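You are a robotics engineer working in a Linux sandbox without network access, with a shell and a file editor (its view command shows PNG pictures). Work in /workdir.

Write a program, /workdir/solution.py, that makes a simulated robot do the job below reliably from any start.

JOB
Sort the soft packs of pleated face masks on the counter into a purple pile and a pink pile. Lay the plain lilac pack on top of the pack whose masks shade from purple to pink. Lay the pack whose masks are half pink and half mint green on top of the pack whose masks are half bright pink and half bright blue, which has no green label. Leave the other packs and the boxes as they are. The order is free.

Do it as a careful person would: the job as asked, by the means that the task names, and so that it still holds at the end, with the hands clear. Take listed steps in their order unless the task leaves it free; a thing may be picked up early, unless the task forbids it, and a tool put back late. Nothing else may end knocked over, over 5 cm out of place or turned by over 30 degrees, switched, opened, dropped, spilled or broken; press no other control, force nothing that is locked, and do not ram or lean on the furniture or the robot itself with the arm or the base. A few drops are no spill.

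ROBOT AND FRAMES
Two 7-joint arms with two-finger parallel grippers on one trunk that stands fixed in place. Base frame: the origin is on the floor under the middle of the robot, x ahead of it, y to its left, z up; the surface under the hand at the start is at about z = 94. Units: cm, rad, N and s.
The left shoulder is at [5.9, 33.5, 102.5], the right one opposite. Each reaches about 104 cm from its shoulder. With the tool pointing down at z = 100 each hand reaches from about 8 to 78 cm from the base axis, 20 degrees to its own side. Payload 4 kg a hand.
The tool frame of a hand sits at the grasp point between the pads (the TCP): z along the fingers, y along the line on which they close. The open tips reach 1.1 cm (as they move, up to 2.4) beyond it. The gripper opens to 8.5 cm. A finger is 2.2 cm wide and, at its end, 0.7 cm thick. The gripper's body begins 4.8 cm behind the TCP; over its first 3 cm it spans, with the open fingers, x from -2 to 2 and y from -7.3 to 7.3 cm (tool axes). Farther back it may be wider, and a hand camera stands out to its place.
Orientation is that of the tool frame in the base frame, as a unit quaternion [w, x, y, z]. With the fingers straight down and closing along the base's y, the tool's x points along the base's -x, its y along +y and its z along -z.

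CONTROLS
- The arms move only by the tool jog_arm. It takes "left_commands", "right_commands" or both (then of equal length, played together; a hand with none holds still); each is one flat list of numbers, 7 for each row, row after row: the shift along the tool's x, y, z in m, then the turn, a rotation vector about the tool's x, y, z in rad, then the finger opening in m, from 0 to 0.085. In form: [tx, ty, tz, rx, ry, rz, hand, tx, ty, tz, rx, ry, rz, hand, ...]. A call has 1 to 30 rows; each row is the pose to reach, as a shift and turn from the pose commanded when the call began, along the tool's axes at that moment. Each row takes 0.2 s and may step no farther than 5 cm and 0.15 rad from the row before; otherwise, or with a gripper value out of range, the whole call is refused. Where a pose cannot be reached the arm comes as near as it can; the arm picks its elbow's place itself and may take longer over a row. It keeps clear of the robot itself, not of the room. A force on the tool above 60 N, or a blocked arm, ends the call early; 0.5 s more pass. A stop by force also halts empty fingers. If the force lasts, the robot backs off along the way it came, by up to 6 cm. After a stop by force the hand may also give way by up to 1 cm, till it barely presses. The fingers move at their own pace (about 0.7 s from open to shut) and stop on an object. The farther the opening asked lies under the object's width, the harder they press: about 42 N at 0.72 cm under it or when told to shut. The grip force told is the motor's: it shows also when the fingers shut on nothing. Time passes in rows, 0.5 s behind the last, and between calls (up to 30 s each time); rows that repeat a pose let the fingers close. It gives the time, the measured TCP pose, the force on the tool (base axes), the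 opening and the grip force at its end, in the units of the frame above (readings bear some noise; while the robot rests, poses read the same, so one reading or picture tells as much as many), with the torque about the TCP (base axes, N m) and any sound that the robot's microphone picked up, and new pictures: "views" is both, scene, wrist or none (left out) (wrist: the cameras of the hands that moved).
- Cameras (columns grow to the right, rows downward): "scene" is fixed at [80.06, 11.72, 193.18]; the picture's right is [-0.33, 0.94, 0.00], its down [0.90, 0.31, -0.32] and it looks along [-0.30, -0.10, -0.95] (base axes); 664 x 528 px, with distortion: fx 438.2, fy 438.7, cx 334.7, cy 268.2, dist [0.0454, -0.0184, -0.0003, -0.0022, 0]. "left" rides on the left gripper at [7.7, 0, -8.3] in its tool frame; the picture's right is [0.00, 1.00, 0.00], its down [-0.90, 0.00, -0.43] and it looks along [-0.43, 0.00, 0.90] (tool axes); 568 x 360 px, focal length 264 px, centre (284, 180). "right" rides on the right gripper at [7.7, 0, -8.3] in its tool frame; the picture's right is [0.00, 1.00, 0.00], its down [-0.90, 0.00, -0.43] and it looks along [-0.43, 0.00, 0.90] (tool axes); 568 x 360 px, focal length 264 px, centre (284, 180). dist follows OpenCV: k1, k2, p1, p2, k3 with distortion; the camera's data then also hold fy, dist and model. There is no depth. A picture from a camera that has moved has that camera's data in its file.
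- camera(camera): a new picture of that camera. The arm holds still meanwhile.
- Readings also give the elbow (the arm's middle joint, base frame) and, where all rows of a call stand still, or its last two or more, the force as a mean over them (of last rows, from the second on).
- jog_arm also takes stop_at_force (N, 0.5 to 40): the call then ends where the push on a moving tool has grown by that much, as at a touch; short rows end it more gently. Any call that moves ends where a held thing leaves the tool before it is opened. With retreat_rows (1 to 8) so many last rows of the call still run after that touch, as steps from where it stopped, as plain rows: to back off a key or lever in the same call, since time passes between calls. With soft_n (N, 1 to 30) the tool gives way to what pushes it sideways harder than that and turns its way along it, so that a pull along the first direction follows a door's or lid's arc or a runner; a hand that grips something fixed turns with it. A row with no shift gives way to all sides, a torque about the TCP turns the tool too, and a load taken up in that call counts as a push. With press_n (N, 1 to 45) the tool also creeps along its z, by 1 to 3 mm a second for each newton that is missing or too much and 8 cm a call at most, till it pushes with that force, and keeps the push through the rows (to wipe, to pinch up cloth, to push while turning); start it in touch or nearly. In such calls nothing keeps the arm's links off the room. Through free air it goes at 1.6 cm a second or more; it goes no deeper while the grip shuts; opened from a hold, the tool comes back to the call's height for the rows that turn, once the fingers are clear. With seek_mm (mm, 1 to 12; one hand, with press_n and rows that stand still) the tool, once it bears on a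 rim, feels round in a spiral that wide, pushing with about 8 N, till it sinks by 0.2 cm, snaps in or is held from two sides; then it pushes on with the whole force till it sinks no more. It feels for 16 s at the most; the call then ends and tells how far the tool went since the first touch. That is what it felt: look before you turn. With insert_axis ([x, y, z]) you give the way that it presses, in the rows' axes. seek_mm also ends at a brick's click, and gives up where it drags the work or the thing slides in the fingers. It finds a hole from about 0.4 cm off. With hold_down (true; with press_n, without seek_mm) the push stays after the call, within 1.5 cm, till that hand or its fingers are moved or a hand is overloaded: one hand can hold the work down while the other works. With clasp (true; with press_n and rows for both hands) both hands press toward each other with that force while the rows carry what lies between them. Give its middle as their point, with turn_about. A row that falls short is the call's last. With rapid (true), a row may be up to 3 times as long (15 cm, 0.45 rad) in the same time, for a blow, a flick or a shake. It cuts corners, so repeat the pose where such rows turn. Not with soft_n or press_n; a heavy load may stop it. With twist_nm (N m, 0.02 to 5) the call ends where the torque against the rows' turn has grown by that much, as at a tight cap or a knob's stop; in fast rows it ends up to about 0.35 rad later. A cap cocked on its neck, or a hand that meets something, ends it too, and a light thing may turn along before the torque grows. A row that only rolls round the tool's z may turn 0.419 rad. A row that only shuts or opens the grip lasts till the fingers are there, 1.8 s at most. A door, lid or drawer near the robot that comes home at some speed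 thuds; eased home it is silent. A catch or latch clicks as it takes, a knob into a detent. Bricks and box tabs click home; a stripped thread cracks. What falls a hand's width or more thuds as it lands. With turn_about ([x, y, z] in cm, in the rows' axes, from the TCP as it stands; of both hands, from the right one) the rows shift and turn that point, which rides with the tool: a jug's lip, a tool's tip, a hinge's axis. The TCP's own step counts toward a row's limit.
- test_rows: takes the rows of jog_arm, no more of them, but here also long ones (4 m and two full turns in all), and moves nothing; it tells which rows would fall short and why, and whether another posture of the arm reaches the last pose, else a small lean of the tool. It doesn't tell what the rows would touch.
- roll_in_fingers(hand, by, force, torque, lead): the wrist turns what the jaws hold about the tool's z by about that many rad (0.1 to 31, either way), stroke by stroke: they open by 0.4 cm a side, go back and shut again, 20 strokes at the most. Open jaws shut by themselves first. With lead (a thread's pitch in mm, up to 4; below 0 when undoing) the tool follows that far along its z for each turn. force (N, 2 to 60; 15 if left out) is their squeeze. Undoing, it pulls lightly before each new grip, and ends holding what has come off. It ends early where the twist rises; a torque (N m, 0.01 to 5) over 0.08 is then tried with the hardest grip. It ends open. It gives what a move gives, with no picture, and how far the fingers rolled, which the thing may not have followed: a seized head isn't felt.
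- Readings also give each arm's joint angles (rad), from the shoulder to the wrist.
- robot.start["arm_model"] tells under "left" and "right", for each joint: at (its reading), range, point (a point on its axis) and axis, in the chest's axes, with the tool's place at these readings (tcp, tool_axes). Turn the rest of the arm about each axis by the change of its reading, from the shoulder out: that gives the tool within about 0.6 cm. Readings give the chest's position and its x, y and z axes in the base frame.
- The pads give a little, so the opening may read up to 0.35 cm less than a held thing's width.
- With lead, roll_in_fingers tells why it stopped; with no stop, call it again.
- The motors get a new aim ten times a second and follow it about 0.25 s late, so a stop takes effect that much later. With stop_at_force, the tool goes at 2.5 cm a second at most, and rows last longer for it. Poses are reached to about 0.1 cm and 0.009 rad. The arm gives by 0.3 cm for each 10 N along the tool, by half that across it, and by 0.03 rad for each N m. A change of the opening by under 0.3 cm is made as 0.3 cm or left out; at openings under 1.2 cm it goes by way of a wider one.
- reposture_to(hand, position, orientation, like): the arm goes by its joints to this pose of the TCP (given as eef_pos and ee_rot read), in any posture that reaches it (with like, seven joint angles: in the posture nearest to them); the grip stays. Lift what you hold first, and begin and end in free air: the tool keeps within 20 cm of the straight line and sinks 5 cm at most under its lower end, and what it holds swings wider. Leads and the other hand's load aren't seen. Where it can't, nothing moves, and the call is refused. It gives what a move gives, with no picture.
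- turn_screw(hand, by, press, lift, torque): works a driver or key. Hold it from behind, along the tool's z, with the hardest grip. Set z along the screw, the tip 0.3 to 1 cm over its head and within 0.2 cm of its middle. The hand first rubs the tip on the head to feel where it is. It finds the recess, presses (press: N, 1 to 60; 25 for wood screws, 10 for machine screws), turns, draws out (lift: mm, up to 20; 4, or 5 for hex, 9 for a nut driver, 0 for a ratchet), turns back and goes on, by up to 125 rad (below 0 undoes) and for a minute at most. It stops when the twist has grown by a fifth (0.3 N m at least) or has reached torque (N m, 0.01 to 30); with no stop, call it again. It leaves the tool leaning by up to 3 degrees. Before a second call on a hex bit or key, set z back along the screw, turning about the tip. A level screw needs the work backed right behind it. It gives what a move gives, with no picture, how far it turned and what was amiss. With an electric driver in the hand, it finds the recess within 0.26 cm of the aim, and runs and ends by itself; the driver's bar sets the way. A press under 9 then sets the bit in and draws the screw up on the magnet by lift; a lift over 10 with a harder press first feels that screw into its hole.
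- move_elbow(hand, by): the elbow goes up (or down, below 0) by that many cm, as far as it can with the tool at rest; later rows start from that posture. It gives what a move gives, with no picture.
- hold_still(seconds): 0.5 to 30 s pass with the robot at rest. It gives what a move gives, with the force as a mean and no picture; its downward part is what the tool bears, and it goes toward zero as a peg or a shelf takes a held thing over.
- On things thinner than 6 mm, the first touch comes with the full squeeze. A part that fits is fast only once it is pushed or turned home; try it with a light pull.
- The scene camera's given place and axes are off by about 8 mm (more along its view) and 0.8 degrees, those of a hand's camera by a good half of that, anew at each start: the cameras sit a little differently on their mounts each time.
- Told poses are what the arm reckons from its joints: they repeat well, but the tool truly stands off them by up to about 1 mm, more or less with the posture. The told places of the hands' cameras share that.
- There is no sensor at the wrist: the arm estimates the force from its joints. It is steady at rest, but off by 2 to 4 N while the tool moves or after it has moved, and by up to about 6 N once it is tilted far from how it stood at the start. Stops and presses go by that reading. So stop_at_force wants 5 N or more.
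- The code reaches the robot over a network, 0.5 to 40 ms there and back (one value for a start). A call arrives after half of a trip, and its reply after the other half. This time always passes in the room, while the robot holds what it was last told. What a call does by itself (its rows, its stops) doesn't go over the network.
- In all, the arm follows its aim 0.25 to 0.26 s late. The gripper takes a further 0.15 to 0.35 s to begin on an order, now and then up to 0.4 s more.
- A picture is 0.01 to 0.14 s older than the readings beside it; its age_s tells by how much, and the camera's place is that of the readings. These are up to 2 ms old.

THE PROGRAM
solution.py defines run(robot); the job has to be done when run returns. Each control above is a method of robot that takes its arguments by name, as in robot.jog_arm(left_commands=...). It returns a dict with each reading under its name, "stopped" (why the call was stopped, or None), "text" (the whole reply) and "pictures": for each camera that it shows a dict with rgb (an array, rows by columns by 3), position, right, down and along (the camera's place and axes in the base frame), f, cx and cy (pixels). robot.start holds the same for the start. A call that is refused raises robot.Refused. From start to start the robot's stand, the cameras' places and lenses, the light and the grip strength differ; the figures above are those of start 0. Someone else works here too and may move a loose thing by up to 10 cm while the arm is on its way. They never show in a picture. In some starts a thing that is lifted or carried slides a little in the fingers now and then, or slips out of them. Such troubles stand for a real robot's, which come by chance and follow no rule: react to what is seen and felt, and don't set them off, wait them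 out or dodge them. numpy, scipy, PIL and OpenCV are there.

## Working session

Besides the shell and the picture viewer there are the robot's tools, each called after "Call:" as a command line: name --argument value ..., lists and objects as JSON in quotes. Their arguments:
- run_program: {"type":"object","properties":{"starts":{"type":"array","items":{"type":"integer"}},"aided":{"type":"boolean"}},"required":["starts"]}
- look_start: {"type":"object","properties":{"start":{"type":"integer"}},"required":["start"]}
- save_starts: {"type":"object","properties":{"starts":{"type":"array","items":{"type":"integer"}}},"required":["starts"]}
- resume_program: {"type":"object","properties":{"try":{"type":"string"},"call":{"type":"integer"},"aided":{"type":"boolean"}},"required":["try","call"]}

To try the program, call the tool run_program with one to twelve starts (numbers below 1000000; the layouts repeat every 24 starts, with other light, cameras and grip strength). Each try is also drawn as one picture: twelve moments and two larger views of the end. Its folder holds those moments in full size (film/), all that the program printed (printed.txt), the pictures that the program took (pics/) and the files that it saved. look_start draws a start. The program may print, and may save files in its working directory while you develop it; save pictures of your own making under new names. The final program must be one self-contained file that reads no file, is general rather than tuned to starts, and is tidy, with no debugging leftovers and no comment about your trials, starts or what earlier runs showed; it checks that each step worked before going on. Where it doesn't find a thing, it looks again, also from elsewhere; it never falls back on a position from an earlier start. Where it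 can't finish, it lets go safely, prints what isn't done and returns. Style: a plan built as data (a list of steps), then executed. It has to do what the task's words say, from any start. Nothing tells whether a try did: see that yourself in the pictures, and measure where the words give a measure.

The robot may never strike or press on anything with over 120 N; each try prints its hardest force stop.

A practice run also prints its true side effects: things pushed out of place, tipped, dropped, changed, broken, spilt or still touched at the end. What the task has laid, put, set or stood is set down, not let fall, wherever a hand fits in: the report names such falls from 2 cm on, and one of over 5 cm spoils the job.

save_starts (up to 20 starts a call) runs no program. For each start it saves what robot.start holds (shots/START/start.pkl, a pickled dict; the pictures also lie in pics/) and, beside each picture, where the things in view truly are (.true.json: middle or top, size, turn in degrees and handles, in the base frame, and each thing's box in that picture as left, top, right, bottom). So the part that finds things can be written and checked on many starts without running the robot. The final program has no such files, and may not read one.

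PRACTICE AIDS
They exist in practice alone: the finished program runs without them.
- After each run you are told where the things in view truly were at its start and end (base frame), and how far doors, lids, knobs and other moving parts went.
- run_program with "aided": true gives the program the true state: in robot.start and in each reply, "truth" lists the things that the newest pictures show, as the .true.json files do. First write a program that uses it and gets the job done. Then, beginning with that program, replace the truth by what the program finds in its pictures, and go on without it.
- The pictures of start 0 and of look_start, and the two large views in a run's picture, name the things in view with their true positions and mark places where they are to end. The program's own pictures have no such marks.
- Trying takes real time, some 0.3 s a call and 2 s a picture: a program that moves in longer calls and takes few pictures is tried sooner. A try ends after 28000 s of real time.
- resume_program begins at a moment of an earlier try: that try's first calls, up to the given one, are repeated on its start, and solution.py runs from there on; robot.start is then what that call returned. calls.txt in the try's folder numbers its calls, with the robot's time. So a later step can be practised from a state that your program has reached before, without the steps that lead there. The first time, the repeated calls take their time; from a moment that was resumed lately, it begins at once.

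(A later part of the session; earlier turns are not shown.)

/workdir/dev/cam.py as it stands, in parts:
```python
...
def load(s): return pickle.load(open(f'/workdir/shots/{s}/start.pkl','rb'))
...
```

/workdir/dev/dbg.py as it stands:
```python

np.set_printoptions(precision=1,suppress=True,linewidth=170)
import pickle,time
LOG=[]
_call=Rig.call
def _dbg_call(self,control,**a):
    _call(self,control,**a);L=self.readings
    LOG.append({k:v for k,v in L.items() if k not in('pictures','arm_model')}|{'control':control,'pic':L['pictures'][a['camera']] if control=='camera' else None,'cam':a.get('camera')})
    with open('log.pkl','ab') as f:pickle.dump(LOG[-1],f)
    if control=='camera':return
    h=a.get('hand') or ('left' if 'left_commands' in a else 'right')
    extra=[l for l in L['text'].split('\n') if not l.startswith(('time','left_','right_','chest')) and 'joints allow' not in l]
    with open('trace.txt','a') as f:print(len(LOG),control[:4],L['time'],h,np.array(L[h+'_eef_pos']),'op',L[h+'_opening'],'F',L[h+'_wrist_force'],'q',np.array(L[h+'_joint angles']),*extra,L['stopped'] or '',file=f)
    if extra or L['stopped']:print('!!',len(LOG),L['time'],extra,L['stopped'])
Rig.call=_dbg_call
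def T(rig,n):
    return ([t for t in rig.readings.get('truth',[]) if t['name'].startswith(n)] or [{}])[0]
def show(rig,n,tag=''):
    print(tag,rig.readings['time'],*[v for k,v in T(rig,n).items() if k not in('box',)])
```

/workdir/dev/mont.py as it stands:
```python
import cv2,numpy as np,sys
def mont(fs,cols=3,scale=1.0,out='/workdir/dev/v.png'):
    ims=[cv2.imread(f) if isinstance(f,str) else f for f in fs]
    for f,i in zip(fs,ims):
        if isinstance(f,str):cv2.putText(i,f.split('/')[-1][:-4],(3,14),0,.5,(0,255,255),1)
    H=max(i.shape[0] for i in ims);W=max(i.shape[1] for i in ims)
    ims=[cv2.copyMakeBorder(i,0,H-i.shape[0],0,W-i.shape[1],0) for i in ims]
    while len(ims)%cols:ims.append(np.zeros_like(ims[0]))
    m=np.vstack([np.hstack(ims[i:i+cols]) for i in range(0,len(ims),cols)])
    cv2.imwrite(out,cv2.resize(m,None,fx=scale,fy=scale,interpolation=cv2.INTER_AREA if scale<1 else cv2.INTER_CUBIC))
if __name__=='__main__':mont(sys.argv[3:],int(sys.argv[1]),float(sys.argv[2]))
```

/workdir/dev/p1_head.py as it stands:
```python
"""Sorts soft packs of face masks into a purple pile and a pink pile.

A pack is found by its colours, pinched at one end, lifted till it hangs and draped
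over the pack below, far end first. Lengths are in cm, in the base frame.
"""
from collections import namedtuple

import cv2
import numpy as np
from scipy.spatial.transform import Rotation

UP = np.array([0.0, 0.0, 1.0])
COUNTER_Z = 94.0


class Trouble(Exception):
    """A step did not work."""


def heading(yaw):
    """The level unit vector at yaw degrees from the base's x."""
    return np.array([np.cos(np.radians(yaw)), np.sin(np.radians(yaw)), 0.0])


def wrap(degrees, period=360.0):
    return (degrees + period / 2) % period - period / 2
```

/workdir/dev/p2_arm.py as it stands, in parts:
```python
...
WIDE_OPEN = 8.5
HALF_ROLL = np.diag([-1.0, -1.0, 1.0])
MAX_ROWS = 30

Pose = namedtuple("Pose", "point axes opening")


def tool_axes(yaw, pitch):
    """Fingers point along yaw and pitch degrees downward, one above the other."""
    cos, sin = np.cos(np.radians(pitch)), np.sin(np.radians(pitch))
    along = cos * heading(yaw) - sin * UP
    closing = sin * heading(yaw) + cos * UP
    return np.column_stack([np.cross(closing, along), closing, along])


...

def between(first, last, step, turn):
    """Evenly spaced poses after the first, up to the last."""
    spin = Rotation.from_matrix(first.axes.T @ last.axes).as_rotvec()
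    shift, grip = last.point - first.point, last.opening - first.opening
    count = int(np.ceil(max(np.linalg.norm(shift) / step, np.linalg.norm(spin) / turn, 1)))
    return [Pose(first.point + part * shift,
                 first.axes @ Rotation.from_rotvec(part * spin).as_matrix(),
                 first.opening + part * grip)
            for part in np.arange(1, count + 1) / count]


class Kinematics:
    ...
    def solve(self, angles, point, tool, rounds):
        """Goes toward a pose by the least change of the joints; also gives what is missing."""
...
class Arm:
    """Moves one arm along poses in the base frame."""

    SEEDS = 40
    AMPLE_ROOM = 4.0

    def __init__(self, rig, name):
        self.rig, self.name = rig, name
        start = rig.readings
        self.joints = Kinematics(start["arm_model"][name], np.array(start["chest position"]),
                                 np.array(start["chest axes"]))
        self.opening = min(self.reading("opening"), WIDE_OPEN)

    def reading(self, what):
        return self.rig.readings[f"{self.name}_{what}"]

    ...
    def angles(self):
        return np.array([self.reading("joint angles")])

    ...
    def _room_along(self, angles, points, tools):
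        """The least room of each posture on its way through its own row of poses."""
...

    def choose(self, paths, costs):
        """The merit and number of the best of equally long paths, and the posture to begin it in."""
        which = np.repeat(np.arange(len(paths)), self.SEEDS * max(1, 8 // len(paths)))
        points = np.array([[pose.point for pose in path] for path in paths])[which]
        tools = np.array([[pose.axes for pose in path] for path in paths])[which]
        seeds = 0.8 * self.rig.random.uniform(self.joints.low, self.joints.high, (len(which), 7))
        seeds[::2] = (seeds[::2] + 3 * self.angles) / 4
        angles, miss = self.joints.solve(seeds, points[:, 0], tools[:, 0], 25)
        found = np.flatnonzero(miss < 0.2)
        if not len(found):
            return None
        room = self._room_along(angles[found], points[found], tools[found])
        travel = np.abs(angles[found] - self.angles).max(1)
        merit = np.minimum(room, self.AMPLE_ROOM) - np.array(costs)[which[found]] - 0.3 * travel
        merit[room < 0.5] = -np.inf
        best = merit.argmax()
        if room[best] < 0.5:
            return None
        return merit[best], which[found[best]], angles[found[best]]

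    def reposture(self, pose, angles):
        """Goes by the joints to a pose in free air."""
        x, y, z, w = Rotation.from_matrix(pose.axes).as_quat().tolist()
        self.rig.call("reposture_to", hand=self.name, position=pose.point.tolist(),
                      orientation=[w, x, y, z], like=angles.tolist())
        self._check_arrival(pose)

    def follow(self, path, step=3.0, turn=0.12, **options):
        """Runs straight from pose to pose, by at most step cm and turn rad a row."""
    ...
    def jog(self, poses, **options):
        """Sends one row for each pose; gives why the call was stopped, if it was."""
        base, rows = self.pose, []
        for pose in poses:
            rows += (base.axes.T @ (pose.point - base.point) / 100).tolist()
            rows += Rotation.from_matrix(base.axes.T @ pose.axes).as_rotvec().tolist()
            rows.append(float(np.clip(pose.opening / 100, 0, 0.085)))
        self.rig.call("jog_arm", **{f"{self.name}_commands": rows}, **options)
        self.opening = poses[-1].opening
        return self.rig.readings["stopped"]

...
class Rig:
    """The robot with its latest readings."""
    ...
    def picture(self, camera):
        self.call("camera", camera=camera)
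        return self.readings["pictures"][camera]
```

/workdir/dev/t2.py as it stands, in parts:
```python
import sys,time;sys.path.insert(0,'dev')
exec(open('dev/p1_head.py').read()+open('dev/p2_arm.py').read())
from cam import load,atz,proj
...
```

```bash
cd /workdir && python3 - <<'E'
import re
s=open('dev/p2_arm.py').read()
a=s.index('def tool_axes');b=s.index('def between')
s=s[:a]+s[b:]
s=s.replace('HALF_ROLL = np.diag([-1.0, -1.0, 1.0])\n','')
open('dev/p2_arm_old.py','w').write(open('dev/p2_arm.py').read())
open('dev/p2_arm.py','w').write(s)
E
cat > dev/p3_stub.py <<'E'


PACK_HALF = 12.5
PACK_THICK = 1.1
LILAC, PURPLE_PINK, PINK_MINT, PINK_BLUE = [namedtuple("Kind", "name")(n) for n in ("lilac", "purple and pink", "pink and green", "pink and blue")]


class Pack(namedtuple("Pack", "x y z yaw slope lean droop")):
    def at(self, along):
        sag = self.droop * (max(0, -4 - along) / 8.5) ** 2
        return np.array(self[:3]) + along * heading(self.yaw) + (self.slope * along - sag) * UP


def take_views(rig, cameras=("scene", "left", "right")):
    return [rig.picture(c) for c in cameras] and rig


def find_pack(kind, rig, near=None):
    t = T(rig, kind.name)
    if not t:
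        return None
    c = np.array(t['centre'])
    if 'yaw' in t:
        return Pack(c[0], c[1], c[2] + .55 - .3 * (kind is PINK_MINT), t['yaw'] + 90, -.12 * (kind is PINK_BLUE), 0, -.7 * (kind is PINK_MINT))
    k = np.array(t['corners'])
    flap, foot = k[:2].mean(0), k[2:].mean(0)
    d = flap - foot
    m = (flap + foot) / 2
    return Pack(m[0], m[1], c[2] + .55, np.degrees(np.arctan2(d[1], d[0])), 0, 0, c[2] - foot[2])
E
cat > dev/p4_task.py <<'E'


# ---------------------------------------------------------------------------- paths

GRIP_DEPTH = 3.6                # how much of a pack lies between the fingers
HAND_CAMERA = np.array([7.7, 0.0, -8.3])
LOOKOUTS = {"left": ((42, 48, 140), (56, 10, 97)), "right": ((42, -44, 140), (56, -3, 97))}

# Rows of (forward, up, pitch) for the fingertips.
PEEL = [(4, 3, 40), (5, 7, 40), (8, 11, 36), (12, 15, 32), (16, 19, 26), (21, 25, 20)]
DRAPE = [(13, 24, 20), (13, 18, 20), (9.5, 13, 22), (5.5, 9, 27), (2, 4.5, 35), (0, 1.2, 35)]


def lookout(eye, point):
    """The pose in which a hand's camera looks from eye at point, over the fingers."""
    eye = np.array(eye, float)
    sight = (point - eye) / np.linalg.norm(point - eye)
    level = np.cross(sight, UP) / np.linalg.norm(np.cross(sight, UP))
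    axes = np.column_stack([np.cross(level, sight), level, sight])
    axes = axes @ Rotation.from_euler("y", 11, degrees=True).as_matrix()
    return Pose(eye - axes @ HAND_CAMERA, axes, WIDE_OPEN)


class Grip(namedtuple("Grip", "end pitch skew roll")):
    """How a hand holds a pack: at which end (-1 foot, 1 flap) and at which angles."""

    def pose(self, point, yaw, pitch, opening=0.0, depth=0.0):
        """Puts the lower finger's pad, depth behind its tip, at a point of a pack along yaw."""
        cos, sin = np.cos(np.radians(pitch)), np.sin(np.radians(pitch))
        along = cos * heading(yaw) - sin * UP
        closing = sin * heading(yaw) + cos * UP
        axes = np.column_stack([np.cross(closing, along), closing, along])
        axes = axes @ Rotation.from_euler("YZ", [self.skew, self.roll], degrees=True).as_matrix()
        tip_reach = 2.4 - 1.3 * (opening / WIDE_OPEN) ** 2
        point = point + depth * along + opening / 2 * closing - tip_reach * axes[:, 2]
        return Pose(point, axes, opening)

    def inward(self, pack):
        return pack.yaw + 90 * (self.end + 1)

    def approach(self, pack):
        """Above the pack's free end, before it, and with the lower finger under it."""
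        yaw = self.inward(pack)
        edge = pack.at(self.end * PACK_HALF) - (PACK_THICK / 2 + 0.4) * UP
        return [self.pose(edge - back * heading(yaw) + up * UP, yaw, self.pitch, 6.5, GRIP_DEPTH)
                for back, up in ((4, 17), (4, 0), (0, 0))]

    def closure(self, pack):
        """The lower finger raises the edge while the upper one comes down on it."""
        yaw = self.inward(pack)
        edge = pack._replace(droop=min(pack.droop, 0)).at(self.end * PACK_HALF) - PACK_THICK / 2 * UP
        return [self.pose(edge, yaw, self.pitch, 6.5, GRIP_DEPTH),
                self.pose(edge + heading(yaw) + 2.5 * UP, yaw, self.pitch, 0.0, GRIP_DEPTH)]

    def peel(self, pack):
        yaw = self.inward(pack)
        edge = pack._replace(droop=0).at(self.end * PACK_HALF)
        return [self.pose(edge + forward * heading(yaw) + up * UP, yaw, min(pitch, self.pitch))
                for forward, up, pitch in PEEL]

    def drape(self, spot, yaw):
        """Lays the hanging pack along yaw, till the fingertips are at spot."""
        return [self.pose(spot + forward * heading(yaw) + up * UP, yaw, pitch)
                for forward, up, pitch in DRAPE]

    def leave(self, spot, yaw):
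        _, height, pitch = DRAPE[-1]
        return [self.pose(spot - back * heading(yaw) + (height + up) * UP, yaw, pitch, 2.5)
                for back, up in ((0, -0.4), (5.5, -0.4), (7, 20))]


def fingertip_spot(bottom, yaw):
    """Where the fingertips end when a pack along yaw covers the bottom pack."""
    way = np.sign(heading(yaw) @ heading(bottom.yaw))
    return bottom.at(-way * (PACK_HALF - GRIP_DEPTH))


# ---------------------------------------------------------------------------- steps

class Pile:
    """One pack that goes on another, with what has been seen and decided about them."""

    def __init__(self, top_kind, bottom_kind):
        self.top_kind, self.bottom_kind = top_kind, bottom_kind
        self.top = self.bottom = self.arm = self.grip = self.spot = self.yaw = None


def go_to_lookout(arm):
    pose = lookout(*LOOKOUTS[arm.name])
    if np.linalg.norm(arm.pose.point - pose.point) < 2:
        return
    now = arm.pose
    arm.follow([Pose(now.point + max(0, 121 - now.point[2]) * UP, now.axes, WIDE_OPEN)])
    choice = arm.choose([[pose]], [0])
    if choice is None:
        raise Trouble(f"the {arm.name} hand cannot reach its lookout")
    arm.reposture(pose, choice[2])


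def must_find(kind, views, near=None):
    pack = find_pack(kind, views, near)
    if pack is None:
        raise Trouble(f"the {kind.name} pack is not in view")
    return pack


def survey(rig, pile):
    for arm in rig.arms:
        go_to_lookout(arm)
    views = take_views(rig)
    pile.top, pile.bottom = must_find(pile.top_kind, views), must_find(pile.bottom_kind, views)


def choose_grip(rig, pile):
    choices = []
    for arm in rig.arms:
        ways = [(Grip(-1, pitch, skew, roll), wrap(pile.bottom.yaw, 180))
                for pitch in (35, 40, 45, 50) for skew in (-20, -10, 0, 10, 20) for roll in (0, 180)]
        paths = []
        for grip, yaw in ways:
            spot = fingertip_spot(pile.bottom, yaw)
            paths.append(grip.approach(pile.top) + grip.peel(pile.top) + grip.drape(spot, yaw)
                         + grip.leave(spot, yaw))
        choice = arm.choose(paths, [0.1 * (grip.pitch - 35) + 0.06 * abs(grip.skew) for grip, _ in ways])
        if choice:
            choices.append((choice[0], arm, *ways[choice[1]], choice[2]))
    if not choices:
        raise Trouble(f"no hand can carry the {pile.top_kind.name} pack")
    _, pile.arm, pile.grip, pile.yaw, angles = max(choices, key=lambda choice: choice[0])
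    print([(round(float(c[0]), 1), c[1].name, tuple(c[2])) for c in choices])
    pile.arm.reposture(pile.grip.approach(pile.top)[0], angles)


def reach(rig, pile):
    arm = pile.arm
    for stage in (1, 2):
        pile.top = must_find(pile.top_kind, take_views(rig), pile.top)
        arm.follow([pile.grip.approach(pile.top)[stage]], step=3.0 / stage)


def pinch(rig, pile):
    arm = pile.arm
    level, shut = pile.grip.closure(pile.top)
    arm.follow([level, shut, shut, shut, shut], step=0.3)
    check_hold(pile)


def check_hold(pile):
    if pile.arm.reading("opening") < 0.05:
        raise Trouble(f"the {pile.top_kind.name} pack is not between the fingers")


def lift(rig, pile):
    pile.arm.follow(pile.grip.peel(pile.top), step=1.5)
    check_hold(pile)


def carry(rig, pile):
    pile.bottom = must_find(pile.bottom_kind, take_views(rig), pile.bottom)
    pile.yaw += wrap(pile.bottom.yaw - pile.yaw, 180)
    pile.spot = fingertip_spot(pile.bottom, pile.yaw)
    pile.arm.follow(pile.grip.drape(pile.spot, pile.yaw)[:1], step=2.5, turn=0.07)
    check_hold(pile)
    take_views(rig)


def drape(rig, pile):
    for pose in pile.grip.drape(pile.spot, pile.yaw)[1:]:
        pile.arm.follow([pose], step=1.2)
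    take_views(rig)


def let_go(rig, pile):
    opened, out, above = pile.grip.leave(pile.spot, pile.yaw)
    pile.arm.follow([opened] * 4 + [out], step=1.0)
    pile.arm.follow([above])


def inspect(rig, pile):
    go_to_lookout(pile.arm)
    top = must_find(pile.top_kind, take_views(rig))
    d = top.at(0) - pile.bottom.at(0)
    print('RESULT', pile.top_kind.name, np.array([d @ heading(pile.yaw), d @ heading(pile.yaw + 90), d[2], wrap(top.yaw - pile.bottom.yaw, 180)]))


def run(robot):
    rig = Rig(robot)
    for pile in (Pile(LILAC, PURPLE_PINK), Pile(PINK_MINT, PINK_BLUE)):
        try:
            for step in (survey, choose_grip, reach, pinch, lift, carry, drape, let_go, inspect):
                STEP[0] = step.__name__
                step(rig, pile)
        except Trouble as trouble:
            print('TROUBLE', step.__name__, trouble)
            take_views(rig)
            go_to_lookout(pile.arm)
            take_views(rig)
E
python3 - <<'E'
s=open('/workdir/dev/dbg.py').read()
s=s.replace("LOG=[]","LOG=[];STEP=[''];LAST={}").replace("{'control':control,","{'control':control,'step':STEP[0],")
s=s.replace("    if control=='camera':return\n","""    for t in L.get('truth',[]):
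        if t['name'].startswith(('lilac','purple','pink')) and STEP[0] in('survey','choose_grip','reach') or t['name'].startswith(('purple','pink and blue','pink sw')):
            c=np.array(t['centre'])
            if np.linalg.norm(LAST.get(t['name'],c)-c)>.6:print('MOVED',len(LOG),STEP[0],t['name'],LAST[t['name']],c)
        LAST[t['name']]=np.array(t['centre'])
    if control=='camera':return
""").replace("print(len(LOG),control[:4],","print(len(LOG),STEP[0],control[:4],")
open('/workdir/dev/dbg.py','w').write(s)
E
cat dev/p1_head.py dev/p2_arm.py dev/p3_stub.py dev/p4_task.py dev/dbg.py > solution.py
cat > dev/fake.py <<'E'
"""Offline robot: kinematics only."""
import sys,os,time;sys.path.insert(0,'/workdir/dev')
from cam import load
import json
exec(open('/workdir/solution.py').read())
os.makedirs('/tmp/fk',exist_ok=True);os.chdir('/tmp/fk');os.system('rm -f log.pkl trace.txt')
class Fake:
    class Refused(Exception):pass
    def __init__(s,n):
        s.start=load(n);s.start['truth']=json.load(open(f'/workdir/shots/{n}/pics/000_scene.true.json'))['things'];s.L=dict(s.start);s.L['text']=''
        s.k={a.name:a.joints for a in Rig(s).arms}
    def set(s,h,q,p,A):
        x,y,z,w=Rotation.from_matrix(A).as_quat();s.L.update({h+'_joint angles':list(q),h+'_eef_pos':list(p),h+'_ee_rot':[w,x,y,z]});return s.L
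    def camera(s,camera):return s.L
    def reposture_to(s,hand,position,orientation,like):
        return s.set(hand,like,position,Rotation.from_quat(np.roll(orientation,-1)).as_matrix())
    def jog_arm(s,**a):
        h='left' if 'left_commands' in a else 'right';R=np.reshape(a[h+'_commands'],(-1,7));assert len(R)<=30
        p0=np.array(s.L[h+'_eef_pos']);A0=Rotation.from_quat(np.roll(s.L[h+'_ee_rot'],-1)).as_matrix();q=np.array([s.L[h+'_joint angles']])
        for r in R:
            p=p0+A0@r[:3]*100;A=A0@Rotation.from_rotvec(r[3:6]).as_matrix();q,m=s.k[h].solve(q,p[None],A[None],4)
            if m[0]>.5:print('miss',STEP,m)
        s.L[h+'_opening']=max(r[6]*100,.15);s.L['time']+=.2*len(R)+.5
        return s.set(h,q[0],p,A)
for n in map(int,sys.argv[1:]):
    t=time.time();LAST.clear();f=Fake(n);run(f);print(n,'cpu',round(time.time()-t,1),'t',f.L['time'])
E
python3 dev/fake.py 0 1 2 3
```

```text
!! 1 0.9 [''] None
!! 2 0.9 [''] None
!! 3 1.6 [''] None
!! 4 1.6 [''] None
[(1.6, 'left', (-1, 40, 20, 180))]
!! 8 1.6 [''] None
!! 12 3.3000000000000003 [''] None
!! 16 4.4 [''] None
!! 17 7.1000000000000005 [''] None
!! 18 12.400000000000002 [''] None
!! 22 16.300000000000004 [''] None
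!! 26 17.800000000000004 [''] None
!! 27 19.500000000000004 [''] None
!! 28 21.000000000000004 [''] None
!! 29 22.500000000000004 [''] None
!! 30 23.800000000000004 [''] None
!! 34 26.300000000000004 [''] None
!! 35 28.200000000000003 [''] None
!! 36 28.900000000000002 [''] None
!! 37 28.900000000000002 [''] None
RESULT lilac [-37.  -18.6   5.1  67. ]
[(0.4, 'left', (-1, 50, 10, 180)), (2.5, 'right', (-1, 40, 10, 0))]
!! 44 28.900000000000002 [''] None
!! 48 30.6 [''] None
!! 52 31.700000000000003 [''] None
!! 53 34.400000000000006 [''] None
!! 54 39.50000000000001 [''] None
!! 58 43.60000000000001 [''] None
!! 62 45.10000000000001 [''] None
!! 63 46.80000000000001 [''] None
!! 64 48.30000000000001 [''] None
!! 65 49.80000000000001 [''] None
!! 66 51.10000000000001 [''] None
!! 70 53.60000000000001 [''] None
!! 71 55.50000000000001 [''] None
!! 72 56.20000000000001 [''] None
!! 73 56.20000000000001 [''] None
RESULT pink and green [-42.6 -19.5   4.2 -11. ]
0 cpu 6.7 t 56.20000000000001
!! 77 0.7 [''] None
!! 78 0.7 [''] None
!! 79 1.4 [''] None
!! 80 1.4 [''] None
[(1.1, 'left', (-1, 35, 10, 180))]
!! 84 1.4 [''] None
!! 88 3.1 [''] None
!! 92 4.2 [''] None
!! 93 6.9 [''] None
!! 94 12.200000000000001 [''] None
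!! 98 16.1 [''] None
!! 102 17.6 [''] None
!! 103 19.3 [''] None
!! 104 20.8 [''] None
!! 105 22.3 [''] None
!! 106 23.6 [''] None
!! 110 26.1 [''] None
!! 111 28.0 [''] None
!! 112 28.7 [''] None
!! 113 28.7 [''] None
RESULT lilac [-37.  -18.6   5.1  67. ]
[(-0.9, 'left', (-1, 50, 0, 180)), (1.4, 'right', (-1, 35, 0, 0))]
!! 120 28.7 [''] None
!! 124 30.4 [''] None
!! 128 31.5 [''] None
!! 129 34.2 [''] None
!! 130 39.300000000000004 [''] None
!! 134 43.400000000000006 [''] None
!! 138 44.900000000000006 [''] None
!! 139 46.60000000000001 [''] None
!! 140 48.10000000000001 [''] None
!! 141 49.60000000000001 [''] None
!! 142 50.900000000000006 [''] None
!! 146 53.400000000000006 [''] None
!! 147 55.300000000000004 [''] None
!! 148 56.00000000000001 [''] None
!! 149 56.00000000000001 [''] None
RESULT pink and green [-42.6 -19.5   4.2 -11. ]
1 cpu 7.1 t 56.00000000000001
!! 153 0.7 [''] None
!! 154 0.7 [''] None
!! 155 1.6 [''] None
!! 156 1.6 [''] None
[(2.8, 'left', (-1, 35, 10, 180))]
!! 160 1.6 [''] None
!! 164 3.3000000000000003 [''] None
!! 168 4.4 [''] None
!! 169 7.1000000000000005 [''] None
!! 170 12.400000000000002 [''] None
!! 174 16.300000000000004 [''] None
!! 178 17.800000000000004 [''] None
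!! 179 19.500000000000004 [''] None
!! 180 21.000000000000004 [''] None
!! 181 22.500000000000004 [''] None
!! 182 23.800000000000004 [''] None
!! 186 26.300000000000004 [''] None
!! 187 28.200000000000003 [''] None
!! 188 28.900000000000002 [''] None
!! 189 28.900000000000002 [''] None
RESULT lilac [-37.  -18.6   5.1  67. ]
[(2.3, 'left', (-1, 45, 0, 180)), (3.4, 'right', (-1, 35, 0, 0))]
!! 196 28.900000000000002 [''] None
!! 200 30.6 [''] None
!! 204 31.700000000000003 [''] None
!! 205 34.400000000000006 [''] None
!! 206 39.50000000000001 [''] None
!! 210 43.60000000000001 [''] None
!! 214 45.10000000000001 [''] None
!! 215 46.80000000000001 [''] None
!! 216 48.30000000000001 [''] None
!! 217 49.80000000000001 [''] None
!! 218 51.10000000000001 [''] None
!! 222 53.60000000000001 [''] None
!! 223 55.50000000000001 [''] None
!! 224 56.20000000000001 [''] None
!! 225 56.20000000000001 [''] None
RESULT pink and green [-42.6 -19.5   4.2 -11. ]
2 cpu 6.8 t 56.20000000000001
!! 229 1.1 [''] None
!! 230 1.1 [''] None
!! 231 1.8 [''] None
!! 232 1.8 [''] None
[(2.0, 'left', (-1, 50, 0, 180))]
!! 236 1.8 [''] None
!! 240 3.5 [''] None
!! 244 4.6 [''] None
!! 245 7.699999999999999 [''] None
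!! 246 13.0 [''] None
!! 250 16.9 [''] None
!! 254 18.4 [''] None
!! 255 20.099999999999998 [''] None
!! 256 21.599999999999998 [''] None
!! 257 23.099999999999998 [''] None
!! 258 24.4 [''] None
!! 262 26.9 [''] None
!! 263 28.799999999999997 [''] None
!! 264 29.499999999999996 [''] None
!! 265 29.499999999999996 [''] None
RESULT lilac [-37.  -18.6   5.1  67. ]
[(1.0, 'left', (-1, 45, 0, 180)), (3.0, 'right', (-1, 40, 0, 0))]
!! 272 29.499999999999996 [''] None
!! 276 31.199999999999996 [''] None
!! 280 32.3 [''] None
!! 281 35.0 [''] None
!! 282 40.1 [''] None
!! 286 44.2 [''] None
!! 290 45.7 [''] None
!! 291 47.400000000000006 [''] None
!! 292 48.900000000000006 [''] None
!! 293 50.400000000000006 [''] None
!! 294 51.7 [''] None
!! 298 54.2 [''] None
!! 299 56.1 [''] None
!! 300 56.800000000000004 [''] None
!! 301 56.800000000000004 [''] None
RESULT pink and green [-42.6 -19.5   4.2 -11. ]
3 cpu 6.4 t 56.800000000000004
```

```bash
cd /workdir && python3 - <<'E'
s=open('dev/p2_arm.py').read()
a=s.index('    def choose(');b=s.index('    def reposture(')
s=s[:a]+'''    def choose(self, paths, costs):
        """The best of equally long paths, and the posture to begin it in; None if none can be run."""
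        random = self.rig.random
        which = np.resize(np.arange(len(paths)), min(self.SEEDS, 200 * len(paths)))
        points = np.array([[pose.point for pose in path] for path in paths])[which]
        tools = np.array([[pose.axes for pose in path] for path in paths])[which]
        seeds = 0.8 * random.uniform(self.joints.low, self.joints.high, (len(which), 7))
        seeds[:len(which) // 3] = (seeds[:len(which) // 3] + 3 * self.angles) / 4
        choices = []
        for spread in (0.3, 0.15, 0.0):
            angles, miss = self.joints.solve(seeds, points[:, 0], tools[:, 0], 20)
            found = np.flatnonzero(miss < 0.2)
            if not len(found):
                break
            angles, numbers = angles[found], which[found]
            room = self._room_along(angles, points[found], tools[found])
            merit = (np.minimum(room, self.AMPLE_ROOM) - 10 * (room < self.LEAST_ROOM)
                     - np.array(costs)[numbers] - 0.3 * np.abs(angles - self.angles).max(1))
            best = np.argsort(-merit)[:12]
            choices += [Choice(merit[i], numbers[i], angles[i])
                        for i in best if room[i] >= self.LEAST_ROOM]
            seeds = random.normal(angles[random.choice(best, len(which))], spread)
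        return max(choices, key=lambda choice: choice.merit, default=None)

'''+s[b:]
s=s.replace("    SEEDS = 40\n    AMPLE_ROOM = 4.0","    SEEDS = 1000\n    LEAST_ROOM, AMPLE_ROOM = 0.5, 4.0")
s=s.replace('Pose = namedtuple("Pose", "point axes opening")\n','Pose = namedtuple("Pose", "point axes opening")\nChoice = namedtuple("Choice", "merit number angles")\n')
s=s.replace("""    count = int(np.ceil(max(np.linalg.norm(shift) / step, np.linalg.norm(spin) / turn, 1)))
""","""    count = int(np.ceil(max(np.linalg.norm(shift) / step, np.linalg.norm(spin) / turn,
                            abs(grip) / 2 / step, 1)))
""")
open('dev/p2_arm.py','w').write(s)
s=open('dev/dbg.py').read()
s=s.replace("if not l.startswith(","if l and not l.startswith(")
open('dev/dbg.py','w').write(s)
E
cat dev/p1_head.py dev/p2_arm.py dev/p3_stub.py dev/p4_task.py dev/dbg.py > solution.py; python3 dev/fake.py 0 1 2 3 | grep -v RESULT
```

```text
[(1.8, 'left', (-1, 35, 20, 180))]
[(0.2, 'left', (-1, 50, -20, 180)), (2.5, 'right', (-1, 40, 10, 0))]
0 cpu 11.1 t 58.60000000000001
[(1.3, 'left', (-1, 35, 10, 180))]
[(-1.0, 'left', (-1, 50, 0, 180)), (1.3, 'right', (-1, 35, 0, 0))]
1 cpu 12.1 t 58.400000000000006
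[(2.8, 'left', (-1, 35, 10, 180))]
[(3.2, 'left', (-1, 35, 0, 180)), (3.5, 'right', (-1, 35, 0, 0))]
2 cpu 12.8 t 58.60000000000001
[(2.5, 'left', (-1, 35, 10, 180))]
[(1.5, 'left', (-1, 50, 0, 180)), (3.0, 'right', (-1, 40, 0, 0))]
3 cpu 11.8 t 58.800000000000004
```

Call:
run_program --starts '[3,4,5,6]' --aided true

```text
start 3: the program ran to its end; ended at 101 s after 76 calls; force stops 0; side effects: none; picture: runs/010_start3/film.png
truly, at the start (base frame, cm): lilac mask pack middle [40.0, 17.0, 101.3], turned -90.0 degrees; purple and pink mask pack middle [71.6, -9.8, 96.2], turned 23.0 degrees; pink and green mask pack middle [40.1, -11.0, 100.5], turned -90.0 degrees; pink and blue mask pack middle [78.2, 16.3, 96.0], turned 101.0 degrees; soap box middle [45.5, 17.0, 99.1], turned -90.0 degrees; soap box middle [38.5, 17.0, 99.1], turned -90.0 degrees; soap box middle [45.5, 17.0, 95.7], turned -90.0 degrees; soap box middle [38.5, 17.0, 95.7], turned -90.0 degrees; pink sweets box middle [38.5, -11.0, 96.7], turned 0.0 degrees; kitchen scale tare button middle [45.9, 37.5, 95.9], slid to -0.0 (shut 0.0, open 0.2); berry chew bar middle [38.0, -11.0, 95.2], turned -1.0 degrees; berry chew bar middle [40.5, -11.0, 95.2], turned 0.0 degrees; berry chew bar middle [43.0, -11.0, 95.2], turned 1.0 degrees; kitchen scale middle [54.5, 43.0, 94.9], turned -90.0 degrees; green-label mask pack middle [74.4, 27.8, 95.2], turned 95.0 degrees; green-label mask pack middle [72.0, -2.1, 95.5], turned 6.0 degrees
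truly, at the end (base frame, cm): lilac mask pack middle [67.6, -2.5, 96.5]; purple and pink mask pack middle [71.4, -9.7, 95.9]; pink and green mask pack middle [71.8, 16.4, 96.5]; pink and blue mask pack middle [77.7, 17.1, 96.0], turned 100.0 degrees; kitchen scale tare button middle [45.9, 37.5, 95.9], slid to -0.0 (shut 0.0, open 0.2); kitchen scale middle [54.5, 43.0, 94.9], turned -90.0 degrees; soap box middle [45.5, 17.0, 99.1], turned -90.0 degrees; soap box middle [38.5, 17.0, 99.1], turned -90.0 degrees; soap box middle [45.5, 17.0, 95.7], turned -90.0 degrees; soap box middle [38.5, 17.0, 95.7], turned -90.0 degrees; pink sweets box middle [38.5, -11.0, 96.7], turned 0.0 degrees
truly, parts that move: kitchen scale tare button slides from 0 (shut) to 2 (open) mm: -0 at the start, -0 to -0 on the way, -0 at the end
[(2.5, 'left', (-1, 35, 10, 180))]
RESULT lilac [-8.3 -0.6  0.5 82.4]
[(1.5, 'left', (-1, 50, 0, 180)), (3.0, 'right', (-1, 40, 0, 0))]
RESULT pink and green [-6.5  0.6  0.5  2.8]

start 4: the program ran to its end; ended at 111 s after 76 calls; force stops 0; side effects: none; picture: runs/010_start4/film.png
truly, at the start (base frame, cm): lilac mask pack middle [40.0, 22.0, 101.3], turned -90.0 degrees; purple and pink mask pack middle [71.6, -4.8, 96.2], turned 23.0 degrees; pink and green mask pack middle [40.1, -6.0, 100.5], turned -90.0 degrees; pink and blue mask pack middle [78.2, 21.3, 96.0], turned 101.0 degrees; pink sweets box middle [38.5, -6.0, 96.7], turned 0.0 degrees; berry chew bar middle [43.0, -6.0, 95.2], turned 1.0 degrees; berry chew bar middle [40.5, -6.0, 95.2], turned 0.0 degrees; soap box middle [45.5, 22.0, 99.1], turned -90.0 degrees; soap box middle [38.5, 22.0, 95.7], turned -90.0 degrees; soap box middle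 [45.5, 22.0, 95.7], turned -90.0 degrees; green-label mask pack middle [72.0, 2.9, 95.5], turned 6.0 degrees; kitchen scale tare button middle [45.9, 42.5, 95.9], slid to -0.0 (shut 0.0, open 0.2); kids mask pack middle [83.2, -6.2, 96.4], turned 128.0 degrees; kitchen scale middle [54.5, 48.0, 94.9], turned -90.0 degrees
truly, at the end (base frame, cm): lilac mask pack middle [70.8, -4.6, 96.7]; purple and pink mask pack middle [71.0, -4.5, 95.9]; pink and green mask pack middle [75.9, 22.0, 96.6]; pink and blue mask pack middle [78.2, 21.4, 95.9], turned 100.0 degrees; kitchen scale tare button middle [45.9, 42.5, 95.9], slid to -0.0 (shut 0.0, open 0.2); kitchen scale middle [54.5, 48.0, 94.9], turned -90.0 degrees; soap box middle [45.5, 22.0, 99.1], turned -90.0 degrees; soap box middle [38.5, 22.0, 99.1], turned -90.0 degrees; soap box middle [45.5, 22.0, 95.7], turned -90.0 degrees; soap box middle [38.5, 22.0, 95.7], turned -90.0 degrees
truly, parts that move: kitchen scale tare button slides from 0 (shut) to 2 (open) mm: -0 at the start, -0 to -0 on the way, -0 at the end
[(2.0, 'left', (-1, 35, 20, 180))]
MOVED 29 drape purple and pink mask pack [71.6 -4.8 96.2] [71.  -4.6 96.1]
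RESULT lilac [-0.6 -0.5  0.5 86.5]
[(0.2, 'left', (-1, 50, -20, 180)), (2.6, 'right', (-1, 35, 10, 0))]
RESULT pink and green [-2.2  0.9  0.6  5.2]

start 5: the program ran to its end; ended at 105 s after 76 calls; force stops 0; side effects: lilac mask pack was let fall 3 cm into its place; picture: runs/010_start5/film.png
truly, at the start (base frame, cm): lilac mask pack middle [35.0, 17.0, 101.3], turned -90.0 degrees; purple and pink mask pack middle [66.6, -9.8, 96.2], turned 23.0 degrees; pink and green mask pack middle [35.1, -11.0, 100.5], turned -90.0 degrees; pink and blue mask pack middle [73.2, 16.3, 96.0], turned 101.0 degrees; soap box middle [33.5, 17.0, 99.1], turned -90.0 degrees; soap box middle [40.5, 17.0, 99.1], turned -90.0 degrees; pink sweets box middle [33.5, -11.0, 96.7], turned 0.0 degrees; berry chew bar middle [35.5, -11.0, 95.2], turned 0.0 degrees; berry chew bar middle [38.0, -11.0, 95.2], turned 1.0 degrees; berry chew bar middle [33.0, -11.0, 95.2], turned -1.0 degrees; soap box middle [33.5, 17.0, 95.7], turned -90.0 degrees; soap box middle [40.5, 17.0, 95.7], turned -90.0 degrees; kitchen scale tare button middle [40.9, 37.5, 95.9], slid to -0.0 (shut 0.0, open 0.2); green-label mask pack middle [67.0, -2.1, 95.5], turned 6.0 degrees; kitchen scale middle [49.5, 43.0, 94.9], turned -90.0 degrees; green-label mask pack middle [69.4, 27.8, 95.2], turned 95.0 degrees
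truly, at the end (base frame, cm): lilac mask pack middle [62.6, -2.1, 95.9]; purple and pink mask pack middle [66.4, -9.8, 95.6]; pink and green mask pack middle [65.8, 16.2, 95.6]; pink and blue mask pack middle [70.8, 18.7, 95.3]; kitchen scale tare button middle [40.9, 37.5, 95.9], slid to -0.0 (shut 0.0, open 0.2); kitchen scale middle [49.5, 43.0, 94.9], turned -90.0 degrees; soap box middle [40.5, 17.0, 99.1], turned -90.0 degrees; soap box middle [33.5, 17.0, 99.1], turned -90.0 degrees; soap box middle [40.5, 17.0, 95.7], turned -90.0 degrees; soap box middle [33.5, 17.0, 95.7], turned -90.0 degrees
truly, parts that move: kitchen scale tare button slides from 0 (shut) to 2 (open) mm: -0 at the start, -0 to -0 on the way, -0 at the end
[(1.2, 'left', (-1, 35, 10, 180))]
RESULT lilac [-8.5 -0.4  0.5 84.2]
[(-1.0, 'left', (-1, 50, 0, 180)), (1.4, 'right', (-1, 35, 0, 0))]
MOVED 65 drape pink and blue mask pack [72.8 17.  96. ] [70.9 18.7 95.8]
RESULT pink and green [-7.4  0.5 -0.4  0.7]

start 6: the program ran to its end; ended at 102 s after 76 calls; force stops 0; side effects: pink and green mask pack was let fall 3 cm into its place; picture: runs/010_start6/film.png
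truly, at the start (base frame, cm): lilac mask pack middle [45.0, 17.0, 101.3], turned -90.0 degrees; purple and pink mask pack middle [76.6, -9.8, 96.2], turned 23.0 degrees; pink and green mask pack middle [45.1, -11.0, 100.5], turned -90.0 degrees; pink and blue mask pack middle [83.2, 16.3, 96.0], turned 101.0 degrees; soap box middle [43.5, 17.0, 99.1], turned -90.0 degrees; soap box middle [50.5, 17.0, 99.1], turned -90.0 degrees; soap box middle [43.5, 17.0, 95.7], turned -90.0 degrees; soap box middle [50.5, 17.0, 95.7], turned -90.0 degrees; pink sweets box middle [43.5, -11.0, 96.7], turned 0.0 degrees; berry chew bar middle [45.5, -11.0, 95.2], turned 0.0 degrees; kitchen scale tare button middle [50.9, 37.5, 95.9], slid to -0.0 (shut 0.0, open 0.2); berry chew bar middle [48.0, -11.0, 95.2], turned 1.0 degrees; kitchen scale middle [59.5, 43.0, 94.9], turned -90.0 degrees; green-label mask pack middle [79.4, 27.8, 95.2], turned 95.0 degrees; green-label mask pack middle [77.0, -2.1, 95.5], turned 6.0 degrees
truly, at the end (base frame, cm): lilac mask pack middle [69.1, -4.5, 96.0]; purple and pink mask pack middle [76.1, -9.9, 96.1], turned 24.0 degrees; pink and green mask pack middle [74.1, 16.3, 96.0]; pink and blue mask pack middle [83.0, 16.7, 96.0], turned 102.0 degrees; kitchen scale tare button middle [50.9, 37.5, 95.9], slid to -0.0 (shut 0.0, open 0.2); kitchen scale middle [59.5, 43.0, 94.9], turned -90.0 degrees; soap box middle [43.5, 17.0, 99.1], turned -90.0 degrees; soap box middle [50.5, 17.0, 99.1], turned -90.0 degrees; soap box middle [43.5, 17.0, 95.7], turned -90.0 degrees; soap box middle [50.5, 17.0, 95.7], turned -90.0 degrees; pink sweets box middle [43.5, -11.0, 96.7], turned 0.0 degrees
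truly, parts that move: kitchen scale tare button slides from 0 (shut) to 2 (open) mm: -0 at the start, -0 to -0 on the way, -0 at the end
[(2.9, 'left', (-1, 35, 10, 180))]
RESULT lilac [-7.8 -2.7  0.3 71.3]
[(3.2, 'left', (-1, 35, 0, 180)), (3.5, 'right', (-1, 35, 0, 0))]
RESULT pink and green [-9.   1.6  0.  11.8]
```

```bash
cd /workdir && cat > dev/lg.py <<'E'
import pickle,sys,numpy as np
from scipy.spatial.transform import Rotation
np.set_printoptions(precision=1,suppress=True,linewidth=200)
def load(run):
    L=[]
    with open(f'/workdir/runs/{run}/log.pkl','rb') as f:
        while 1:
            try:L.append(pickle.load(f))
            except EOFError:return L
def T(l,n):return ([t for t in l.get('truth',[]) if t['name'].startswith(n)] or [{}])[0]
if __name__=='__main__':
    L=load(sys.argv[1]);h=sys.argv[2];n={'left':'lilac','right':'pink and g'}[h] if len(sys.argv)<4 else sys.argv[3];last=None
    for i,l in enumerate(L):
        p=np.array(l[h+'_eef_pos'])
        if l['control']=='camera' or (last is not None and np.abs(last-p).max()<.02):continue
        last=p;A=Rotation.from_quat(np.roll(l[h+'_ee_rot'],-1)).as_matrix();tip=p+2.4*A[:,2];t=T(l,n)
        u=A[:,2]*[1,1,0];u/=np.linalg.norm(u)+1e-9;M=np.array([u,np.cross([0,0,1],u),[0,0,1]])
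        o=[i+1,l['step'][:6],round(l['time']),tip,l[h+'_opening']]
        if t:o+=['c',M@(t['centre']-tip)]
        if 'corners' in t:k=np.array(t['corners']);o+=['flap',M@(k[:2].mean(0)-tip),'foot',M@(k[2]-tip),M@(k[3]-tip),t['top_z']]
        print(*o)
E
python3 dev/lg.py 010_start3 left | sed -n 4,17p;python3 dev/lg.py 010_start3 right | sed -n 5,18p; ls runs/010_start3/pics | grep png | tr '\n' ' '; cd runs/010_start3/pics; python3 /workdir/dev/mont.py 3 1 006_left.png 007_right.png 021_right.png 025_right.png 033_right.png 040_right.png
```

```text
8 choose 22 [ 28.9  17.1 118.1] 8.53 c [ 10.8  -2.5 -16.8]
12 reach 24 [ 28.9  17.1 101. ] 6.48 c [10.8 -2.5  0.3]
16 reach 25 [ 33.   17.1 101. ] 6.48 c [ 6.8 -1.5  0.3]
17 pinch 29 [ 31.5  16.9 101.7] 0.37 c [ 8.4 -1.8 -0.3] flap [20.6 -4.4 -1. ] foot [-2.3  6.6  1.7] [-4.6 -5.1  1.9] 103.9
18 lift 34 [ 48.5  16.9 126.8] 0.28 c [ 2.8 -0.8 -8. ] flap [  5.9  -1.8 -19.8] foot [-2.7  6.6  1.4] [-4.8 -5.1  1.4] 128.5
22 carry 39 [ 73.  -13.7 120.8] 0.28 c [ 2.4 -0.5 -8.1] flap [ 1.6  5.8 -9.3] foot [-4.9 -5.1  1.4] [  3.5  -7.2 -20. ] 122.6
26 drape 40 [ 73.2 -13.5 114.7] 0.28 c [ 4. -1. -7.] flap [ 3.2  5.4 -5.9] foot [-5.  -5.1  1.3] [  6.6  -7.9 -13.1] 116.4
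27 drape 42 [ 71.8 -10.3 109.8] 0.28 c [ 5.  -1.  -6.1] flap [ 5.6  4.9 -5.4] foot [-5.1 -4.9  1.2] [  9.8  -8.3 -13.6] 111.6
28 drape 44 [ 70.3  -6.7 105.8] 0.28 c [ 6.5 -1.4 -4.4] flap [ 7.2  4.6 -2.9] foot [-5.1 -4.9  1.2] [13.3 -9.1 -9.5] 107.8
29 drape 45 [ 68.9  -3.4 101.3] 0.28 c [ 7.1 -1.8 -1.9] flap [7.8 4.2 0.8] foot [-4.8 -5.   1.7] [ 14.5 -10.1  -2.4] 103.8
30 drape 46 [68.  -1.6 97.9] 0.28 c [ 7.8 -2.3  0.4] flap [8.3 3.6 3. ] foot [-4.9 -4.9  1.3] [ 14.8 -11.    1.1] 101.1
34 let_go 49 [66.4  2.7 98.5] 2.48 c [ 8.3 -2.4 -1. ] flap [ 9.9  3.7 -0. ] foot [-5.4 -5.1  0.1] [ 18.5 -11.5  -3.5] 99.9
35 let_go 51 [ 65.6   4.  118.9] 2.48 c [  6.7  -2.1 -22.2] flap [  8.6   3.9 -21.7] foot [ -7.1  -3.2 -24.4] [ 16.1 -12.  -24. ] 99.2
36 inspec 52 [ 65.7   4.  119.7] 8.49 c [  6.6  -2.  -23. ] flap [  8.6   3.9 -22.5] foot [ -7.2  -3.2 -25.1] [ 16.  -11.9 -24.8] 99.0
35 let_go 51 [ 43.5 -39.6 127.7] 8.53 c [ 26.1  12.3 -27.2]
44 choose 67 [ 29.  -11.  117.1] 8.53 c [ 11.1   0.1 -16.6]
48 reach 69 [ 29.1 -10.9 100.1] 6.48 c [11.  -0.1  0.4]
52 reach 70 [ 33.  -11.1 100.3] 6.48 c [7.1 0.1 0.2]
53 pinch 74 [ 31.3 -11.  101.1] 0.19 c [ 8.6 -0.1 -1. ] flap [20.9 -0.3 -2.7] foot [-2.9  6.1  2.2] [-3.6 -5.8  1.6] 103.6
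54 lift 79 [ 48.5 -10.9 125.8] 0.19 c [ 4.   0.8 -7.2] flap [  8.1   1.6 -18.6] foot [-3.3  5.8  2.7] [-3.6 -5.9  1. ] 128.8
58 carry 83 [ 82.   17.8 119.3] 0.19 c [ 3.   0.4 -7.6] flap [  5.9   0.9 -19.4] foot [-3.5  5.6  2.3] [-3.7 -5.9  1.2] 121.9
62 drape 85 [ 81.8  17.8 113.5] 0.19 c [ 4.7  0.4 -6.2] flap [  9.1   0.7 -11.9] foot [-3.7  5.7  2.2] [-3.7 -6.   1.2] 116.0
63 drape 86 [ 78.6  17.1 108.5] 0.19 c [ 6.2  0.4 -5. ] flap [ 13.8   0.9 -10.9] foot [-3.6  5.7  2.2] [-3.7 -6.   1.1] 111.0
64 drape 88 [ 74.6  16.5 104.5] 0.19 c [ 7.3  0.4 -3.2] flap [16.4  0.8 -6.3] foot [-3.4  5.8  2.4] [-3.8 -5.9  1.1] 107.2
65 drape 89 [ 71.2  15.8 100. ] 0.19 c [ 7.7  0.3 -1.3] flap [17.2  0.4 -1.5] foot [-2.6  6.   3.1] [-3.6 -5.9  1.3] 103.3
66 drape 91 [69.2 15.4 96.7] 0.19 c [7.8 0.4 1. ] flap [17.1  0.5  2.9] foot [-2.9  5.9  2.9] [-3.4 -5.8  1.7] 99.9
70 let_go 93 [64.6 14.6 97.2] 2.48 c [ 8.2  0.3 -0. ] flap [20.2  0.7  0.3] foot [-4.   6.4  1.1] [-3.9 -6.2  1.2] 99.1
71 let_go 95 [ 63.2  14.5 117.6] 2.48 c [  8.7   0.3 -20.8] flap [ 19.9   1.  -20. ] foot [ -3.9   5.9 -22.8] [ -3.5  -6.3 -21.3] 100.1
000_left.png 000_right.png 000_scene.png 007_scene.png 008_left.png 009_right.png 012_scene.png 013_left.png 014_right.png 016_scene.png 017_left.png 018_right.png 023_scene.png 024_left.png 025_right.png 027_scene.png 028_left.png 029_right.png 036_scene.png 037_left.png 038_right.png 044_scene.png 045_left.png 046_right.png 047_scene.png 048_left.png 049_right.png 052_scene.png 053_left.png 054_right.png 056_scene.png 057_left.png 058_right.png 063_scene.png 064_left.png 065_right.png 067_scene.png 068_left.png 069_right.png 076_scene.png 077_left.png 078_right.png 084_scene.png 085_left.png 086_right.png [ WARN:0@0.008] global loadsave.cpp:275 findDecoder imread_('006_left.png'):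 can't open/read file: check file path/integrity
[ WARN:0@0.008] global loadsave.cpp:275 findDecoder imread_('007_right.png'): can't open/read file: check file path/integrity
[ WARN:0@0.008] global loadsave.cpp:275 findDecoder imread_('021_right.png'): can't open/read file: check file path/integrity
[ WARN:0@0.015] global loadsave.cpp:275 findDecoder imread_('033_right.png'): can't open/read file: check file path/integrity
[ WARN:0@0.015] global loadsave.cpp:275 findDecoder imread_('040_right.png'): can't open/read file: check file path/integrity
Traceback (most recent call last):
  File "/workdir/dev/mont.py", line 11, in <module>
    if __name__=='__main__':mont(sys.argv[3:],int(sys.argv[1]),float(sys.argv[2]))
                            ~~~~^^^^^^^^^^^^^^^^^^^^^^^^^^^^^^^^^^^^^^^^^^^^^^^^^^
  File "/workdir/dev/mont.py", line 6, in mont
    H=max(i.shape[0] for i in ims);W=max(i.shape[1] for i in ims)
  File "/workdir/dev/mont.py", line 6, in <genexpr>
    H=max(i.shape[0] for i in ims);W=max(i.shape[1] for i in ims)
          ^^^^^^^
AttributeError: 'NoneType' object has no attribute 'shape'
```

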